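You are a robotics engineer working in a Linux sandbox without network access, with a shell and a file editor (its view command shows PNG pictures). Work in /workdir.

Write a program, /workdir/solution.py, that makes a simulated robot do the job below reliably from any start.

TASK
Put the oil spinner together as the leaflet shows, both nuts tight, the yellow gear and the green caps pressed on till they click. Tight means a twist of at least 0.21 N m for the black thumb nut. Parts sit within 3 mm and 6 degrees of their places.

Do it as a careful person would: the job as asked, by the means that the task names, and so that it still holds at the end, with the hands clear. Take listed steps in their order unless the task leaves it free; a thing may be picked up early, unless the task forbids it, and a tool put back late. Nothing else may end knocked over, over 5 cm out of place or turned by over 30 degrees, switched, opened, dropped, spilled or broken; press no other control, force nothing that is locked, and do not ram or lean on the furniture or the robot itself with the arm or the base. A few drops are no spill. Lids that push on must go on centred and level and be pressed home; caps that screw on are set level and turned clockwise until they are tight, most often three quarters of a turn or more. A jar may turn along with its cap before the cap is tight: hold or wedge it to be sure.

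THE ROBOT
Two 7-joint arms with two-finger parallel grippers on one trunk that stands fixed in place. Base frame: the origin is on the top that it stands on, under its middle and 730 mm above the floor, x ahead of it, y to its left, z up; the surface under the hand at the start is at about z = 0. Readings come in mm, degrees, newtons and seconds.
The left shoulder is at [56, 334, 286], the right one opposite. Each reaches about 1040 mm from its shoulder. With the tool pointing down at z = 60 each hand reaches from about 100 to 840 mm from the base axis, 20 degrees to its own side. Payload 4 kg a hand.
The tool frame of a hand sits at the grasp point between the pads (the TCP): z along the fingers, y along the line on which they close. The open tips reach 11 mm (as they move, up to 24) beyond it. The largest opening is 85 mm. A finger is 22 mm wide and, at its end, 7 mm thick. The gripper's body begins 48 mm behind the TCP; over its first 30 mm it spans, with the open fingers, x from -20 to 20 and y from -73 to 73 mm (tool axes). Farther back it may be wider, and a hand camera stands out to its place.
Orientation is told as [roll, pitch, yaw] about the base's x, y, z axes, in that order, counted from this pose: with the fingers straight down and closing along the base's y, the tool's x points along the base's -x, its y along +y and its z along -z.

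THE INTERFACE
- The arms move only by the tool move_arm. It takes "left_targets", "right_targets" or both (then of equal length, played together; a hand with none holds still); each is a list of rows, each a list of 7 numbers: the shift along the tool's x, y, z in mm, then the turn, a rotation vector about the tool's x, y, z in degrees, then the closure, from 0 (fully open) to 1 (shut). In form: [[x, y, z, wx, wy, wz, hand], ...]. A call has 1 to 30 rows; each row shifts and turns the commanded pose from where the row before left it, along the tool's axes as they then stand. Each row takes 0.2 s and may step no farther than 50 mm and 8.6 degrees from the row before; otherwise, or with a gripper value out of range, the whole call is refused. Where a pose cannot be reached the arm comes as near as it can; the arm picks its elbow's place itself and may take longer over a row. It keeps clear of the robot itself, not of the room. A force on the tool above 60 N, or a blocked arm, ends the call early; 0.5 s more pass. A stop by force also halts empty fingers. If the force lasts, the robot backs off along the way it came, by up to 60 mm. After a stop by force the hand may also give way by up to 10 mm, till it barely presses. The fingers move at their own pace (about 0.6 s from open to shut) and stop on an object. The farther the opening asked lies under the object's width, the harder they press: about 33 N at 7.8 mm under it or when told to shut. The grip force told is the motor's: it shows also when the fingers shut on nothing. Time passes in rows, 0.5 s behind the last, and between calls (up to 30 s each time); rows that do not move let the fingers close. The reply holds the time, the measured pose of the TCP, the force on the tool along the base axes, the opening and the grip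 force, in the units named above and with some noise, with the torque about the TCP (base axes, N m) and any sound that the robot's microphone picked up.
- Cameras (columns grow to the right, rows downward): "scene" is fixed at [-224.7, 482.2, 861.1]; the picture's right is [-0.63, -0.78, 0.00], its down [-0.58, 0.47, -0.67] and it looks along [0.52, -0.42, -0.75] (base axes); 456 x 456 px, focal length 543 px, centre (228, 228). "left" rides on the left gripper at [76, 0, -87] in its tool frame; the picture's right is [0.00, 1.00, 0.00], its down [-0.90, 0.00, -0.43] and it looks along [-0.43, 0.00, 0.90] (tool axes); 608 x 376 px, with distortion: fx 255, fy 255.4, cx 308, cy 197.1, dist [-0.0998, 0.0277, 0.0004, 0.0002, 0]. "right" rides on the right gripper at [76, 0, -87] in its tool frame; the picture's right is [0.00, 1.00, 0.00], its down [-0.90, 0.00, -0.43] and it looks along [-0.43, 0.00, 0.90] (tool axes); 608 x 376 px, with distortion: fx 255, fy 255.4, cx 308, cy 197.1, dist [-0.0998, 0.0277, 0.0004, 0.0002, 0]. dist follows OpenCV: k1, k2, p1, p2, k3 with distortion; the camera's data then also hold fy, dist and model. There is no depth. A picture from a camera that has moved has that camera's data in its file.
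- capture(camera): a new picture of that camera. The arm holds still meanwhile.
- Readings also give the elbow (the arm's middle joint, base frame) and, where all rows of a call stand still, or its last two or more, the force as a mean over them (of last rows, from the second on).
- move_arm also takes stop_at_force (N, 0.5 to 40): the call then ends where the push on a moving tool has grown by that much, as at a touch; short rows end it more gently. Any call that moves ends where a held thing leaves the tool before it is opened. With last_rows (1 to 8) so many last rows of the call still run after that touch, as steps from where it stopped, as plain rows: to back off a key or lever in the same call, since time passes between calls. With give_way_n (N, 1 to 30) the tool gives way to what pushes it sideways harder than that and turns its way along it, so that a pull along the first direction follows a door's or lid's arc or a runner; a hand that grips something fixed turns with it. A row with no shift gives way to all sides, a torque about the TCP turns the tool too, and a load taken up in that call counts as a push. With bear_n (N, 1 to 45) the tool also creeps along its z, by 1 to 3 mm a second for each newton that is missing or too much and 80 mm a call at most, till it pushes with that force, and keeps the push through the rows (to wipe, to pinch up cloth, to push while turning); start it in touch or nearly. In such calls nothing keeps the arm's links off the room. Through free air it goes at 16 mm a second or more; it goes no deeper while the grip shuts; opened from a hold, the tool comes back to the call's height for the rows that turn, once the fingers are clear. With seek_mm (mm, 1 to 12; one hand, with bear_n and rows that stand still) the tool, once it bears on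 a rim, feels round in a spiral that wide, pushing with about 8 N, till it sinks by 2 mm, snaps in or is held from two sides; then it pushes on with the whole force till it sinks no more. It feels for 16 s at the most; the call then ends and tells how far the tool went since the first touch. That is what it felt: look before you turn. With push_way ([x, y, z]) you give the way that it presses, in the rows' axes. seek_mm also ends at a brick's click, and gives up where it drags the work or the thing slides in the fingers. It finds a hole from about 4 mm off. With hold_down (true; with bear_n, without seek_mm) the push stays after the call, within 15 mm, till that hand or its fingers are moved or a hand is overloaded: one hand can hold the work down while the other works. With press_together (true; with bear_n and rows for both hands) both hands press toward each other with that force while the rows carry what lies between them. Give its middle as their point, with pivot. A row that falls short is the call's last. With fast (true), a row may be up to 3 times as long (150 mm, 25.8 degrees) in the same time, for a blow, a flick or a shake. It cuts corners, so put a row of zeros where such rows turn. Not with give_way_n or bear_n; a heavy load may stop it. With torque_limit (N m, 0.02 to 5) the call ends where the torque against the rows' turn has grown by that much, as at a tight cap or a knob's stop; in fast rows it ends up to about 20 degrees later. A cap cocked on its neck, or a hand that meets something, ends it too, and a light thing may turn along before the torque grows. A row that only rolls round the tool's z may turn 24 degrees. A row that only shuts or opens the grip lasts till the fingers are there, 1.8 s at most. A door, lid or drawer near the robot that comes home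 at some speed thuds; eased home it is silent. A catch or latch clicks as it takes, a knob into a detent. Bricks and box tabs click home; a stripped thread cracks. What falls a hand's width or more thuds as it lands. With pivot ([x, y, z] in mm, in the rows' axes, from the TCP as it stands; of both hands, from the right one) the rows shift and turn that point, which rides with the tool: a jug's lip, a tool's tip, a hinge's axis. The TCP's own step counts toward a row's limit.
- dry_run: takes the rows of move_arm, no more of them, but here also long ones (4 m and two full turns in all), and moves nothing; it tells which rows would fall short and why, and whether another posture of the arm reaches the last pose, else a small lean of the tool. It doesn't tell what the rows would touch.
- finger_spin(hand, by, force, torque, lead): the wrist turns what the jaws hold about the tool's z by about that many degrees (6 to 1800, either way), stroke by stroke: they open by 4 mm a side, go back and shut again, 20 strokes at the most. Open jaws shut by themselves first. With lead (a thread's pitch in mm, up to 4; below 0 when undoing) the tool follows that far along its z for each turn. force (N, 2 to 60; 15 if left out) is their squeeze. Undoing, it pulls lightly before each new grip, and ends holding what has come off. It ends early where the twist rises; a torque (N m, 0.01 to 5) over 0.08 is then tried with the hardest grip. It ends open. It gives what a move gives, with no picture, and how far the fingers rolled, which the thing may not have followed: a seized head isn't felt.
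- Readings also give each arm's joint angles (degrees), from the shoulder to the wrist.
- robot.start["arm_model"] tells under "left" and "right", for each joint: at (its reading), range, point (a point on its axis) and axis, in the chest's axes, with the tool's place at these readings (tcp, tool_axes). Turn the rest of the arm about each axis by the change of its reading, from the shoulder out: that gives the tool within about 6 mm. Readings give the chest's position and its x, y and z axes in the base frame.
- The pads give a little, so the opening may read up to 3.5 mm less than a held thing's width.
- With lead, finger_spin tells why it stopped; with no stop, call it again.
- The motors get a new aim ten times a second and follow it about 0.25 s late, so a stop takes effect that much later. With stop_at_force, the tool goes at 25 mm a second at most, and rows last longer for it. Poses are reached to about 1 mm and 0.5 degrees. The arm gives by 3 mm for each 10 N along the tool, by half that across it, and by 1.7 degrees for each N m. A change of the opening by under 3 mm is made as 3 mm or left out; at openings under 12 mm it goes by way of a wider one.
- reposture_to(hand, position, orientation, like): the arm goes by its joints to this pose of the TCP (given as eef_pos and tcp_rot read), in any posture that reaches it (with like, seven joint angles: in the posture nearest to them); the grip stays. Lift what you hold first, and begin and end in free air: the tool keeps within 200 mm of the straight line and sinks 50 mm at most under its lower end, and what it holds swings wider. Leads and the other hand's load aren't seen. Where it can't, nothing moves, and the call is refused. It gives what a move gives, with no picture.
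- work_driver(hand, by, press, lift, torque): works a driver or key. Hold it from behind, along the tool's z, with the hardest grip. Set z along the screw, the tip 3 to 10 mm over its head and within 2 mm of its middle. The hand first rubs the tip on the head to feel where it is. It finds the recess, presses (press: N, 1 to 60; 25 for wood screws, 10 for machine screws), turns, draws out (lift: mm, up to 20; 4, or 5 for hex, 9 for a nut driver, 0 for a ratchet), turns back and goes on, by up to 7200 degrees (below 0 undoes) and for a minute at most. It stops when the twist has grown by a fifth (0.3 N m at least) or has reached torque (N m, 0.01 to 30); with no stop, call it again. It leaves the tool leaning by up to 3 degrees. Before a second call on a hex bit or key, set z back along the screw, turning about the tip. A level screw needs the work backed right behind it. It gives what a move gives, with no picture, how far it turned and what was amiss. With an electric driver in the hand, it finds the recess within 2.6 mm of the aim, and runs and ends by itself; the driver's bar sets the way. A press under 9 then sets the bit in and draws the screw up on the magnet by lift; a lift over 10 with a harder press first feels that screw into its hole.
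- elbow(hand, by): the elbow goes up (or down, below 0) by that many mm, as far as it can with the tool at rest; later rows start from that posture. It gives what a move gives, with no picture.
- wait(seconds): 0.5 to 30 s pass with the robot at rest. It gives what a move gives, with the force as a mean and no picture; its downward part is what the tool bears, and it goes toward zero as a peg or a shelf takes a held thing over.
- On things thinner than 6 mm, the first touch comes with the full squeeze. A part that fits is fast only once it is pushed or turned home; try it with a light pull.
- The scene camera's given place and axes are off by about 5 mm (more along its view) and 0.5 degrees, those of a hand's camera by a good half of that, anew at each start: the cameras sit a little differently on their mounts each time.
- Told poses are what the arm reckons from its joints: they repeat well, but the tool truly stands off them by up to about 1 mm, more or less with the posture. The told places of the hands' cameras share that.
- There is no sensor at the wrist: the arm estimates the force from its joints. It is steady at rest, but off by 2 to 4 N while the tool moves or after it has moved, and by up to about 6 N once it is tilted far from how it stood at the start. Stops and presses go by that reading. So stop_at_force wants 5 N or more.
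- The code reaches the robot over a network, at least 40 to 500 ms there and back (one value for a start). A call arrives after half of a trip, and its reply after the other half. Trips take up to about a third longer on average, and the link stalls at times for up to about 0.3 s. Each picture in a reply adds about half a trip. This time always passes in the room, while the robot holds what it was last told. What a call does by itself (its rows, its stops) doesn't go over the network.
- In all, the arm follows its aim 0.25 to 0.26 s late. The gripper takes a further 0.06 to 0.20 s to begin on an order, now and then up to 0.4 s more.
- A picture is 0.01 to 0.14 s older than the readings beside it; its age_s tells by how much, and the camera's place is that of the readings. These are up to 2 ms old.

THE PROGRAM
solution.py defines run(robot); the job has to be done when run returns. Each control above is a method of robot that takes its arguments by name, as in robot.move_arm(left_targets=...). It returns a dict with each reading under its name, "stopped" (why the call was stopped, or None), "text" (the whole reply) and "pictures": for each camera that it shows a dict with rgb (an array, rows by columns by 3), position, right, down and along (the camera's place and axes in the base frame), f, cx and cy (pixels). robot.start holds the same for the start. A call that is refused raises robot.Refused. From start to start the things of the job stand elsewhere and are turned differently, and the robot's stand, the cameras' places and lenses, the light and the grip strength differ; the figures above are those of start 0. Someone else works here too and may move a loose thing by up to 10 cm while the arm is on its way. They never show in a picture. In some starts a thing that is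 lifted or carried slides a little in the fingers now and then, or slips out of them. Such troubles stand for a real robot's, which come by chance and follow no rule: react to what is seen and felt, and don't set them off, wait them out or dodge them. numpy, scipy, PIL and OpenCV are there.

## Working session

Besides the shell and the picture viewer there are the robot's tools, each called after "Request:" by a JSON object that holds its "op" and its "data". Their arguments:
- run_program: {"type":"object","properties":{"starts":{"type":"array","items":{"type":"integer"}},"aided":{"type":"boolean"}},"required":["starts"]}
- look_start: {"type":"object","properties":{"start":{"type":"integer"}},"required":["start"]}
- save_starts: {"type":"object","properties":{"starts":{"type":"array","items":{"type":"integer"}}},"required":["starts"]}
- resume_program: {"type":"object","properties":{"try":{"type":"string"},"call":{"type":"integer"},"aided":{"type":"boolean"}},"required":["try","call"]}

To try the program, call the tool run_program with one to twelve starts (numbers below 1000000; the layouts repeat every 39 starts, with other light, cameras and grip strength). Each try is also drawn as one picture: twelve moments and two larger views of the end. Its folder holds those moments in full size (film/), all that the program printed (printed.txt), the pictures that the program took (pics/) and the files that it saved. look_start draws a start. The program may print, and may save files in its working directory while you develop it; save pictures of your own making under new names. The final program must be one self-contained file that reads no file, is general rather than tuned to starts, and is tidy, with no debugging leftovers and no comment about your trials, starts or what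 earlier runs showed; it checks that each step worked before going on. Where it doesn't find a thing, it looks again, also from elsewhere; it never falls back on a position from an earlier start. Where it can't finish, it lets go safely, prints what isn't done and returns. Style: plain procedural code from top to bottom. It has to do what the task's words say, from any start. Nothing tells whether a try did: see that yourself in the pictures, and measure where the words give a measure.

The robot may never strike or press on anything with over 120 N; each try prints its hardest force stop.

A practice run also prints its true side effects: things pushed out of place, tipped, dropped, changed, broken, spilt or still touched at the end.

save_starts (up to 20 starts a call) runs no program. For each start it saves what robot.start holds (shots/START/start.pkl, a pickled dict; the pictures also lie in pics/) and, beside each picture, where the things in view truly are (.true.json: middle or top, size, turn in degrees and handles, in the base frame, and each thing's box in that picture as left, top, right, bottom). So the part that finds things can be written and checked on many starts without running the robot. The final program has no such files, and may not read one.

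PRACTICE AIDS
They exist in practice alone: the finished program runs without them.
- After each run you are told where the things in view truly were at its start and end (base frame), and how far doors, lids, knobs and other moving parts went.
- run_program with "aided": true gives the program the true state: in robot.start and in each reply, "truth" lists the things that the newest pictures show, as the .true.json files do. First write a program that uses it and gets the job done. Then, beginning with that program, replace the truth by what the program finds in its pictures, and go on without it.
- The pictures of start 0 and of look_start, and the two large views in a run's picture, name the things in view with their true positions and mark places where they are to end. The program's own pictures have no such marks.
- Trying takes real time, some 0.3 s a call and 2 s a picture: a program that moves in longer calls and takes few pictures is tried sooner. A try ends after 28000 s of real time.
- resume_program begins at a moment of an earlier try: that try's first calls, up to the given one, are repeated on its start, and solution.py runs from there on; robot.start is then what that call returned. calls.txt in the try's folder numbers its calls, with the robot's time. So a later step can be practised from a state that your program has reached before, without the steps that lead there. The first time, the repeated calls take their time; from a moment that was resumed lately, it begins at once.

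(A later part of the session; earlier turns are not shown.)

```bash
cd /workdir; cat src/p0_head.py src/p1*.py
```

```text
"""Puts the oil spinner together as its leaflet shows.

Lengths are in mm, angles in degrees, forces in N. A pose is a 4 x 4 matrix in the base frame.
A part's own frame has its origin in the middle of its underside.
"""
from functools import lru_cache, partial
from itertools import islice, product

import cv2
import numpy as np
from scipy.linalg import block_diag
from scipy.spatial.transform import Rotation

HANDS = ("left", "right")
UP = np.array([0.0, 0.0, 1.0])
TOOL_DOWN = np.diag([-1.0, 1.0, -1.0])

state = {}    # the robot, its last reading, and what is known of its arms and cameras
things = []   # the parts found so far: kind, pose, and the step that has put them on


class Trouble(Exception):
    """A step did not work as planned."""


# ---------------------------------------------------------------- the parts' shapes

def cylinder(r, z0, z1, x=0.0, bore=0.0, bevel=0.0, edges="top foot side"):
    return dict(r=r, z0=z0, z1=z1, x=x, bore=bore, bevel=bevel, edges=edges.split())


def block(length, width, z0, z1, bevel=0.0):
    return dict(half=(length / 2, width / 2), z0=z0, z1=z1, x=0.0, bevel=bevel, edges=["top"])


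def hole(r, z, x=0.0):
    return dict(r=r, z0=z, z1=z, x=x, bore=0.0, bevel=0.0, edges=["hole" if z else "mouth"])


POST_X, SPINDLE_X, WHITE_X, CRANK_X, HANDLE_X = 121.0, -29.0, 1.0, 51.0, 22.5

SHAPES = {
    "base": [block(277.5, 109.6, 0, 14, bevel=3.0),
             cylinder(9.9, 14, 122, -POST_X, edges="side"), cylinder(9.9, 14, 122, POST_X, edges="side"),
             cylinder(3.9, 122, 154, -POST_X, edges="side"), cylinder(3.9, 122, 154, POST_X, edges="side"),
             cylinder(10, 14, 40, SPINDLE_X, edges="side"), cylinder(3.9, 40, 68, SPINDLE_X, edges="side")],
    "pad": [cylinder(27.9, 0, 10, edges="top"), hole(10.8, 10)],
    "tub": [cylinder(70.5, 0, 74, bore=68.2, bevel=1.0, edges="top bore"), cylinder(68, 0, 3, edges="")],
    "bush": [cylinder(10.7, 0, 10, edges="top side"), hole(4.6, 10), hole(4.6, 0)],
    "basket": [cylinder(55.5, 0, 46, bore=53, bevel=1.0, edges="top"), cylinder(54, 0, 3, edges=""),
               cylinder(8, 3, 40, edges=""), cylinder(4, 40, 100, edges="")],
    "lid": [cylinder(72, 0, 9.5, edges="top"), cylinder(15.8, 5, 26, edges="top side")],
    "bridge": [block(274, 32, 0, 12), hole(4.6, 12, -POST_X), hole(4.6, 12, POST_X), hole(4.6, 12, SPINDLE_X),
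               hole(4.6, 0, -POST_X), hole(4.6, 0, POST_X), hole(4.6, 0, SPINDLE_X),
               cylinder(3.9, 12, 38, WHITE_X, edges="side"), cylinder(3.9, 12, 38, CRANK_X, edges="side")],
    "nut": [cylinder(13.8, 6, 16, edges="top"), cylinder(8, 0, 6, edges=""), hole(4.0, 16), hole(4.0, 0)],
    "yellow": [cylinder(12.4, 0, 11.5, edges="top"), cylinder(9, 11.5, 23, bevel=3.7, edges="top side"), hole(4, 0)],
    "white": [cylinder(18.8, 0, 12, edges="top"), hole(4.2, 12)],
    "crank": [cylinder(32.4, 0, 12, edges="top"), hole(4.1, 12), cylinder(6.8, 12, 46, HANDLE_X, bevel=2.8)],
    "cap": [cylinder(8, 0, 18, bevel=4.0), hole(4.2, 0)],
}
COUNT = {kind: 2 if kind in ("nut", "cap") else 1 for kind in SHAPES}
RESTS = dict(cap=(90, 180), yellow=(90, 110, 180), nut=(45, 90, 180), bush=(90,), white=(90,), crank=(90, 148),
             basket=(90, 136), bridge=(90, 115, -90, -115))    # the leans at which a part that tips over comes to rest
TURNED = ("base", "bridge", "crank")    # parts that are not round
NAMES = dict(base="base", pad="red pad", tub="steel tub", bush="brass bush", basket="sieve basket", lid="lid",
             bridge="gear bridge", nut="thumb nut", yellow="yellow gear", white="white gear", crank="crank wheel",
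             cap="green cap")

# The leaflet's steps: the part, what carries it and where along that, the height of its underside
# when it is home, and the height of the peg that it goes over.
STEPS = [dict(zip(("kind", "on", "x", "seat", "top"), row)) for row in (
    ("pad", "base", SPINDLE_X, 14, 68), ("tub", "base", SPINDLE_X, 24, 68), ("bush", "base", SPINDLE_X, 40, 68),
    ("basket", "base", SPINDLE_X, 50, 68), ("lid", "base", SPINDLE_X, 92, 150), ("bridge", "base", 0.0, 122, 154),
    ("nut", "base", -POST_X, 134, 154), ("nut", "base", POST_X, 134, 154), ("yellow", "bridge", SPINDLE_X, 135, 150),
    ("white", "bridge", WHITE_X, 134, 160), ("crank", "bridge", CRANK_X, 134, 160),
    ("cap", "bridge", WHITE_X, 147, 160), ("cap", "bridge", CRANK_X, 147, 160))]
NUT_PITCH, NUT_TWIST = 1.5, 0.38
PRESSED, PRESS = ("yellow", "cap"), 33.0


def the(kind):
    return next(thing for thing in things if thing["kind"] == kind)


def carrier(step):
    """The part whose peg a step uses; the base stands in for the bridge until that is on."""
    return the(step["on"]) if the(step["on"])["step"] else the("base")


def seat_pose(step):
    pose = carrier(step)["pose"]
    return level_pose(*carry(pose, [step["x"], 0, 0])[:2], step["seat"], yaw_of(pose))


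# ---------------------------------------------------------------- poses

def make_pose(position, rotation=np.eye(3)):
    pose = np.eye(4)
    pose[:3, :3], pose[:3, 3] = rotation, position
    return pose


def turn(axis, angle):
    return Rotation.from_euler(axis, angle, degrees=True).as_matrix()


def level_pose(x, y, z=0.0, yaw=0.0):
    return make_pose([x, y, z], turn("z", yaw))


def tool_axes(yaw, tilt=0.0):
    """The tool pointing down, turned by yaw, then leant by tilt about the line on which it closes."""
    return turn("z", yaw) @ TOOL_DOWN @ turn("y", tilt)


def yaw_of(pose):
    """The turn about the vertical, told by the y axis, or by the x axis if that one lies much more level."""
    if abs(pose[2, 1]) > abs(pose[2, 0]) + 0.5:
        return float(np.degrees(np.arctan2(pose[1, 0], pose[0, 0])))
    return float(np.degrees(np.arctan2(-pose[0, 1], pose[1, 1])))


def lean_of(pose):
    return float(np.degrees(np.arccos(np.clip(pose[2, 2], -1, 1))))


def fallen(pose):
    return lean_of(pose) > 2.5


def tipped(kind, lean):
    """Whether a part lies on its side or top at that lean, rather than propped."""
    return lean >= 40 and kind in RESTS


def wrap(angle):
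    return (angle + 180.0) % 360.0 - 180.0


def shifted(pose, x=0.0, y=0.0, z=0.0):
    return level_pose(x, y, z) @ pose


def carry(pose, points):
    return np.asarray(points) @ pose[:3, :3].T + pose[:3, 3]


def unit(vectors):
    return vectors / (np.linalg.norm(vectors, axis=-1, keepdims=True) + 1e-12)


def apart(a, b):
    """The distance between two poses, seen from above."""
    return float(np.linalg.norm(a[:2, 3] - b[:2, 3]))


# ---------------------------------------------------------------- the arms and what is in their way

CELL, MAP_LOW, MAP_SIZE = 2.0, np.array([-300.0, -900.0]), (620, 1150)
WALL, TALLEST = 900.0, 270.0
MAST = [((0, 0, 0), (0, 0, 95), 62), ((-95, 0, 115), (40, 0, 115), 40),
        ((-11, 2, 126), (-54, 212, 610), 22), ((-54, 212, 610), (-54, 212, 790), 50)]
PARKED = [0.0, 0.0, 0.0, 30.0, 0.0, 62.0]


def read_arms():
    """Takes the shoulders, link lengths and joint senses from the robot's own model."""
    start = state["robot"].start
    for hand in HANDS:
        model = start["arm_model"][hand]
        point = np.array(model["point"] + [model["tcp"]]) + start["chest position"]
        state[hand] = dict(
            shoulder=np.array([point[0, 0], point[0, 1], point[1, 2]]),
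            links=[np.linalg.norm(point[b] - point[a]) for a, b in ((1, 3), (3, 5), (5, 7))],
            sense=np.sign(model["axis"][0][2]), opening=85.0, parked=False, mount=np.zeros(6), calibrated=False)


def other(hand):
    return HANDS[1 - HANDS.index(hand)]


def tool(hand):
    reading = state["reading"]
    return make_pose(reading[hand + "_eef_pos"], turn("xyz", reading[hand + "_tcp_rot"]) @ TOOL_DOWN)


def opening(hand):
    return state["reading"][hand + "_opening"]


def wrist_roll(hand):
    """The tool's yaw from the arm's swing as the last joint tells it: 180 in the middle of its range."""
    return 180 + state[hand]["sense"] * state["reading"][hand + "_joint angles"][6]


def finger_reach(width):
    """How far the finger tips reach beyond the TCP at an opening."""
    return 57.15 * np.cos(np.arcsin(width / 114.3 - 0.084)) - 32.0


def hand_blocks(width):
    """The hand as boxes (low corner, high corner) in the tool frame."""
    half, tip = width / 2, finger_reach(width)
    boxes = [((-20, -42, -100), (20, 42, -46)), ((-40, -40, -200), (40, 40, -96)), ((-56, -20, -120), (-38, 20, -80)),
             ((40, -15, -120), (96, 15, -79)), ((36, -47, -170), (78, 47, -133))]
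    for x, y0, y1, z0, z1 in ((11, half, half + 7.5, tip - 6, tip), (11, half, half + 14, tip - 40, tip - 6),
                              (19, half, half + 33, tip - 60, tip - 39),
                              (19, half, min(half + 46, 75), tip - 76, tip - 60),
                              (19, half, max(half + 33, 65), tip - 100, tip - 76)):
        boxes += [((-x, y0, z0), (x, y1, z1)), ((-x, -y1, z0), (x, -y0, z1))]
    return np.array(boxes, float)


def box_points(low, high, step=7.0):
    axes = [np.linspace(a, b, int(np.ceil((b - a) / step)) + 1) for a, b in zip(low, high)]
    points = np.stack(np.meshgrid(*axes), -1).reshape(-1, 3)
    return points[((points == low) | (points == high)).any(1)]


@lru_cache(None)
def hand_points(width):
    """Points on the hand and round the wrist, in the tool frame."""
    wrist = [turn("z", angle) @ [48, 0, z] for angle in range(0, 360, 30) for z in (-250, -310, -350)]
    return np.vstack([box_points(low, high, 7.0 if high[2] > -90 else 12.0) for low, high in hand_blocks(width)] + wrist)


@lru_cache(None)
def part_points(kind):
    """Points on a part's underside and top."""
    points = []
    for solid in SHAPES[kind]:
        x, y = solid.get("half") or (solid["r"], solid["r"])
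        grid = box_points((-x, -y, 0), (x, y, 0), 6.0)
        if "r" in solid:
            grid *= np.minimum(1, solid["r"] / (np.linalg.norm(grid, axis=1, keepdims=True) + 1e-9))
        points += [grid + [solid["x"], 0, solid["z0"]], grid + [solid["x"], 0, solid["z1"]]]
    return np.vstack(points)


def middle_of(kind, pose):
    return carry(pose, part_points(kind).mean(0))


def rest_pose(kind, place, yaw, lean):
    """A part that rests on a place, leant about its own y axis; the bridge falls over about its length."""
    axes = turn("z", yaw) @ turn("x" if kind == "bridge" and abs(lean) >= 40 else "y", lean)
    points = part_points(kind) @ axes.T
    return make_pose(place - np.append(points[:, :2].mean(0), points[:, 2].min()), axes)


def cells(points):
    index = np.round((np.asarray(points)[..., :2] - MAP_LOW) / CELL).astype(int)
    return np.clip(index[..., 0], 0, MAP_SIZE[0] - 1), np.clip(index[..., 1], 0, MAP_SIZE[1] - 1)


def disc(radius):
    n = int(round(radius / CELL))
    return cv2.getStructuringElement(cv2.MORPH_ELLIPSE, (2 * n + 1, 2 * n + 1))


def draw_part(heights, kind, pose):
    """Raises a height map to a part's solids."""
    around = np.radians(np.arange(0, 360, 10))
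    ring = np.stack([np.cos(around), np.sin(around), 0 * around], 1)
    for solid in SHAPES[kind]:
        if "half" in solid:
            outline = np.array([[1, 1, 0], [1, -1, 0], [-1, -1, 0], [-1, 1, 0]]) * [*solid["half"], 0]
        else:
            outline = ring * solid["r"]
        points = carry(pose, np.vstack([outline + [solid["x"], 0, z] for z in (solid["z0"], solid["z1"])]))
        corners = cv2.convexHull(np.stack(cells(points)[::-1], 1).astype(np.int32))
        mask = np.zeros(MAP_SIZE, np.uint8)
        if solid.get("bore") and pose[2, 2] > 0.99:
            cv2.polylines(mask, [corners], True, 1, 2)
        else:
            cv2.fillConvexPoly(mask, corners, 1)
        np.maximum(heights, points[:, 2].max(), out=heights, where=mask > 0)


def height_map(without=None, planned=0):
    """How high things stand over each cell of the table, with so many steps taken as done."""
    heights = state["clutter"].copy()
    for thing in things:
        if thing is not without:
            draw_part(heights, thing["kind"], thing["pose"])
    for step in STEPS[:planned]:
        draw_part(heights, step["kind"], seat_pose(step))
    return heights


def postures(hand, poses):
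    """Joint angles, elbows and wrists for tool poses, with the elbow straight above the arm's line."""
    arm = state[hand]
    upper, fore, last = arm["links"]
    wrist = poses[:, :3, 3] - last * poses[:, :3, 2]
    offset = wrist - arm["shoulder"]
    span = np.linalg.norm(offset, axis=1)
    swing = np.arctan2(offset[:, 1], offset[:, 0])
    bend = np.pi - np.arccos(np.clip((upper ** 2 + fore ** 2 - span ** 2) / (2 * upper * fore), -1, 1))
    lean = np.arccos(offset[:, 2] / span) - np.arccos(
        np.clip((upper ** 2 + span ** 2 - fore ** 2) / (2 * upper * span), -1, 1))
    forearm = Rotation.from_euler("ZY", np.stack([swing, lean + bend], 1)).as_matrix()
    rest = forearm.transpose(0, 2, 1) @ poses[:, :3, :3] @ np.diag([-1.0, -1.0, 1.0])
    twist = np.arctan(rest[:, 1, 2] / (rest[:, 0, 2] + 1e-9)) * (np.hypot(rest[:, 0, 2], rest[:, 1, 2]) > 0.03)
    rest = Rotation.from_euler("Z", -twist[:, None]).as_matrix() @ rest
    nod, roll = np.arctan2(rest[:, 0, 2], rest[:, 2, 2]), np.arctan2(rest[:, 1, 0], rest[:, 1, 1])
    sense = arm["sense"]
    joints = np.degrees(np.stack([sense * swing, lean, 0 * lean, bend, -sense * twist, nod, -sense * roll], 1))
    elbow = arm["shoulder"] + upper * np.stack(
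        [np.sin(lean) * np.cos(swing), np.sin(lean) * np.sin(swing), np.cos(lean)], 1)
    return joints, elbow, wrist


def gap_to_line(points, a, b):
    a, b = np.asarray(a, float), np.asarray(b, float)
    along = np.clip((points - a) @ (b - a) / ((b - a) @ (b - a)), 0, 1)
    return np.linalg.norm(points - a - along[..., None] * (b - a), axis=-1)


def reachable(hand, poses, points, slack=0.0):
    """Which tool poses the arm can take, with its links and the given tool points clear of the robot."""
    poses = np.asarray(poses)
    joints, elbow, wrist = postures(hand, poses)
    low = np.array([-150, -14, -1, 12, -50, -110, -162]) - slack * np.array([5, 6, 0, 3, 45, 4, 20])
    high = np.array([150, 110, 1, 142.5, 50, 110, 162]) + slack * np.array([5, 5, 0, 1.5, 45, 4, 20])
    good = ((joints >= low) & (joints <= high)).all(1)
    shoulder, far = state[hand]["shoulder"], state[other(hand)]["shoulder"]
    share = np.linspace(0, 1, 9)[:, None, None]
    links = np.concatenate([shoulder + share * (elbow - shoulder), elbow + share * (wrist - elbow),
                            wrist + 0.45 * share * (poses[:, :3, 3] - wrist)])
    held = points[::5] @ poses[:, :3, :3].transpose(0, 2, 1) + poses[:, None, :3, 3]
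    margin = 14 - 6 * slack
    for a, b, radius in MAST + [(far * [1, 1, 0], far + 440 * UP, 52)]:
        good &= gap_to_line(links, a, b).min(0) > radius + 46 + margin
        good &= gap_to_line(held, a, b).min(1) > radius + margin
    return good & (gap_to_line(held, shoulder * [1, 1, 0], shoulder).min(1) > 50 + margin)


def headroom(poses, points, heights):
    """For each pose, the least height of the tool points over a height map."""
    placed = points @ poses[:, :3, :3].transpose(0, 2, 1) + poses[:, None, :3, 3]
    return (placed[..., 2] - heights[cells(placed)]).min(1)


def margins(heights):
    """A height map widened by several margins, each with the price of coming that near; the narrowest is last."""
    return [(cv2.dilate(heights, disc(margin)), price) for margin, price in ((22, 1), (12, 2), (6, 5), (2, np.inf))]


def crowding(poses, points, room):
    """A cost for each pose: 0 with room all round, rising as things come near the points, infinite in touch."""
    cost, near = np.zeros(len(poses)), np.arange(len(poses))
    for heights, price in room:
        near = near[headroom(poses[near], points, heights) < 0.2]
        cost[near] += price
    return cost


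def round_shoulder(hand, pose):
    """A tool pose as the wrist's radius, swing and rise from the shoulder, and the tool's yaw from the swing and tilt."""
    offset = pose[:3, 3] - state[hand]["links"][2] * pose[:3, 2] - state[hand]["shoulder"]
    swing = np.degrees(np.arctan2(offset[1], offset[0]))
    tilt = np.degrees(np.arctan2(pose[2, 0], -pose[2, 2]))
    return np.array([np.hypot(*offset[:2]), swing, offset[2], (yaw_of(pose) - swing) % 360, tilt])


def plan_route(hand, start, goal, points, heights, rolled=180.0):
    """Tool poses from start to goal: up, round the shoulder just over what stands there, and down."""
    arm = state[hand]
    upper, fore, last = arm["links"]
    a, b = round_shoulder(hand, start), round_shoulder(hand, goal)
    a[3] = rolled + wrap(a[3] - rolled)
    length = np.hypot(b[0] - a[0], np.radians(b[1] - a[1]) * max(a[0], b[0]))
    count = int(max(length / 12, abs(b[3] - a[3] + b[1] - a[1]) / 4, abs(b[4] - a[4]) / 2, 2)) + 2
    share = np.linspace(0, 1, count)
    radius, swing, rise, yaw, tilt = (a + share[:, None] * (b - a)).T
    low = np.concatenate([rise[:1], np.full(count - 2, rise.min()), rise[-1:]])
    poses = np.array([make_pose([0, 0, 0], tool_axes(y + s, t)) for y, s, t in zip(yaw, swing, tilt)])
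    outward = np.stack([np.cos(np.radians(swing)), np.sin(np.radians(swing)), 0 * swing], 1)
    ramp = 14 * np.maximum(0, abs(np.arange(count)[:, None] - np.arange(count)) - 2)
    wide = np.maximum(heights, cv2.dilate(heights * (heights < WALL), disc(14)))
    wary, midway = np.maximum(wide, state["big things"]), length * np.minimum(share, 1 - share) > 60
    best = None
    for least, bulge in product([low, rise] if state["held"] else [rise], (0, -90, 90, -200, 200, -330)):
        up, lack = least, np.zeros(count)
        for _ in range(5):
            up = np.minimum((up + lack - ramp).max(1), 420)
            far = np.sqrt((upper + fore - 5) ** 2 - up ** 2)
            out = np.clip(radius + bulge * np.minimum(1, 4 * np.minimum(share, 1 - share)), 150 + 0.27 * up, far)
            up = np.maximum(up, np.sqrt(np.maximum(256 ** 2 - out ** 2, 0)))
            poses[:, :3, 3] = arm["shoulder"] + last * poses[:, :3, 2] + out[:, None] * outward + up[:, None] * UP
            for some, under in ((midway, wary), (~midway, wide)):
                lack[some] = np.maximum(0, 16 - headroom(poses[some], points, under))
            if lack.max() < 3:
                break
        cost = up.mean() + 0.15 * abs(bulge)
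        if lack.max() < 3 and (best is None or cost < best[0]) and reachable(hand, poses, points, 1.0).all():
            best = cost, list(poses.copy())
        if best and best[0] < least.mean() + 25:
            break
    if best is None:
        return None
    first, final = (shifted(end, z=max(0, near[2, 3] - end[2, 3]) * (1.0 if apart(end, near) < 3 else 0.5))
                    for end, near in ((start, best[1][0]), (goal, best[1][-1])))
    return [first] + best[1] + [final, goal]


def ready_pose(hand, yaw, tilt=0.0):
    """High over the table in front of the shoulder, a little toward the robot's middle."""
    x, y, _ = state[hand]["shoulder"]
    return make_pose([x + 310, 0.85 * y, 320], tool_axes(yaw - np.sign(y) * 9, tilt))


def ready_for(hand, pose):
    """The ready pose with the wrist rolled and bent about as it is at another pose."""
    yaw, tilt = round_shoulder(hand, pose)[3:]
    return ready_pose(hand, np.clip(yaw, 40, 320), np.clip(tilt, -15, 15))


def gets_to(hand, pose, points, heights):
    return plan_route(hand, ready_for(hand, pose), pose, points, heights) is not None


def command(name, **arguments):
    """Calls the robot and keeps its reading."""
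    try:
        reply = getattr(state["robot"], name)(**arguments)
    except state["robot"].Refused as refusal:
        raise Trouble(f"{name} was refused: {refusal}")
    if "left_eef_pos" in reply:
        state["reading"] = reply
    state["heard"] += "".join(line for line in reply["text"].splitlines() if line.startswith("heard"))
    return reply


def send_rows(hand, rows, **options):
    closure = float(np.clip(1 - state[hand]["opening"] / 85.0, 0, 1))
    for first in range(0, len(rows), 30):
        targets = [[*map(float, row), closure] for row in rows[first:first + 30]]
        reply = command("move_arm", **{hand + "_targets": targets}, **options)
        if reply["stopped"] or "out of reach" in reply["text"]:
            break
    return reply


def rows_through(start, poses, step):
    """Rows that lead through the poses; short stretches that run on straight are joined."""
    def between(a, b):
        relative = np.linalg.inv(a) @ b
        return relative[:3, 3], Rotation.from_matrix(relative[:3, :3]).as_rotvec(degrees=True)

    rows, here, index = [], start, 0
    while index < len(poses):
        while index + 1 < len(poses):
            shift, spin = between(here, poses[index + 1])
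            bend = gap_to_line(poses[index][:3, 3], here[:3, 3] + 1e-6, poses[index + 1][:3, 3])
            if np.linalg.norm(shift) > step or np.linalg.norm(spin) > 8.4 or bend > 1.5:
                break
            index += 1
        shift, spin = between(here, poses[index])
        parts = int(np.ceil(max(np.linalg.norm(shift) / step, np.linalg.norm(spin) / 8.4, 1)))
        for part in range(parts):
            rows.append([*Rotation.from_rotvec(-spin * part / parts, degrees=True).apply(shift / parts), *spin / parts])
        here, index = poses[index], index + 1
    return rows


def raise_elbow(hand):
    """The arm swings its elbow out as the tool turns; this brings it back over the arm's line."""
    _, elbow, _ = postures(hand, tool(hand)[None])
    if np.linalg.norm(elbow[0] - state["reading"][hand + "_elbow"]) > 45:
        command("elbow", hand=hand, by=150)


def arrived(hand, pose):
    error = np.linalg.inv(tool(hand)) @ pose
    return np.linalg.norm(error[:3, 3]) < 5 and np.trace(error[:3, :3]) > 2.997


def follow(hand, poses, step=40.0):
    """Moves through free air, and checks that the tool has arrived."""
    while poses:
        turned = np.cumsum([abs(wrap(yaw_of(b) - yaw_of(a))) for a, b in zip([tool(hand)] + poses, poses)])
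        count = max(1, int((turned < 90).sum()))
        stretch, poses = poses[:count], poses[count:]
        reply = send_rows(hand, rows_through(tool(hand), stretch, step))
        if not reply["stopped"] and "out of reach" not in reply["text"] and not arrived(hand, stretch[-1]):
            reply = send_rows(hand, rows_through(tool(hand), stretch[-1:], step))
        if reply["stopped"] and "left the tool" not in reply["stopped"]:
            state["shunned"].append(tool(hand)[:3, 3])
        if reply["stopped"] or not arrived(hand, stretch[-1]):
            raise Trouble(f"the {hand} hand did not arrive ({reply['stopped'] or 'out of reach'})")
        if turned[count - 1] > 10:
            raise_elbow(hand)


def rise(hand, height, step=10.0):
    follow(hand, [shifted(tool(hand), z=height)], step)


def settle(hand, goal):
    """Corrects what is left over on the way to a pose; small errors only by half, as the joints stick."""
    for _ in range(4):
        here = tool(hand)
        error = goal[:3, 3] - here[:3, 3]
        spin = Rotation.from_matrix(goal[:3, :3] @ here[:3, :3].T).magnitude()
        if np.hypot(*error[:2]) < 0.4 and abs(error[2]) < 0.8 and spin < np.radians(0.15):
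            break
        follow(hand, [make_pose(here[:3, 3] + error * (1.0 if np.linalg.norm(error) > 1.6 else 0.5), goal[:3, :3])])


def set_fingers(hand, width):
    state[hand]["opening"] = float(np.clip(width, 0, 85))
    send_rows(hand, [[0] * 6])


def reposture(hand, pose, joints):
    angles = Rotation.from_matrix(pose[:3, :3] @ TOOL_DOWN).as_euler("xyz", degrees=True)
    reply = command("reposture_to", hand=hand, position=pose[:3, 3].tolist(), orientation=angles.tolist(),
                    like=[float(angle) for angle in joints])
    if reply["stopped"]:
        raise Trouble(f"the {hand} arm was stopped: {reply['stopped']}")


def park(hand):
    """Stands the arm upright, out of the other arm's way."""
    arm = state[hand]
    if arm["parked"]:
        return
    travel(hand, ready_pose(hand, np.clip(wrist_roll(hand), 40, 320)))
    roll = float(np.clip(state["reading"][hand + "_joint angles"][6], -150, 150))
    pose = make_pose(arm["shoulder"])
    for angle, length in zip(PARKED[1::2], arm["links"]):
        pose = pose @ make_pose([0, 0, 0], turn("y", angle)) @ make_pose([0, 0, length])
    reposture(hand, pose @ make_pose([0, 0, 0], turn("z", 180 - arm["sense"] * roll)), PARKED + [roll])
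    arm["parked"] = True


def wake(hand, yaw=180.0):
    """Makes this arm the one that works; the other one is parked."""
    park(other(hand))
    if state[hand]["parked"]:
        pose = ready_pose(hand, np.clip(yaw, 40, 320))
        reposture(hand, pose, postures(hand, pose[None])[0][0])
        state[hand]["parked"] = False


def load_points(hand):
    """The hand's points together with those of the part that it holds."""
    points = hand_points(round(max(opening(hand), state[hand]["opening"])))
    if state["held"]:
        points = np.vstack([points, carry(state["held"]["hold"]["in_hand"], part_points(state["held"]["kind"]))])
    return points


def unwind(hand):
    """Where the upper arm has stood upright, the joints at its ends are wound up against each other: sets them straight."""
    if abs(state["reading"][hand + "_joint angles"][2]) > 45:
        heights = height_map(state["held"])
        near = cv2.dilate(heights * (heights < WALL), disc(30))
        rise(hand, max(1, 50 - headroom(tool(hand)[None], load_points(hand), near)[0]), 25.0)
        reposture(hand, tool(hand), postures(hand, tool(hand)[None])[0][0])


def travel(hand, goal):
    """Takes the hand, with what it holds, to a pose over all that stands between; if need be by its ready place."""
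    if state[hand]["parked"]:
        wake(hand, round_shoulder(hand, goal)[3])
    unwind(hand)
    points, heights, start, rolled = load_points(hand), height_map(state["held"]), tool(hand), wrist_roll(hand)
    legs = [plan_route(hand, start, goal, points, heights, rolled)]
    if not all(legs):
        stops = [start, ready_pose(hand, np.clip(rolled, 40, 320), round_shoulder(hand, start)[4] / 2),
                 ready_for(hand, goal), goal]
        legs = [plan_route(hand, a, b, points, heights, rolled if a is start else 180) for a, b in zip(stops, stops[1:])]
        legs[0] = legs[0] or plan_route(hand, *stops[:2], points, np.minimum(heights, TALLEST), rolled)
    if not all(legs):
        raise Trouble(f"the {hand} hand has no way to {np.round(goal[:3, 3])}")
    follow(hand, sum(legs, []), 30.0 if state["held"] else 45.0)
```

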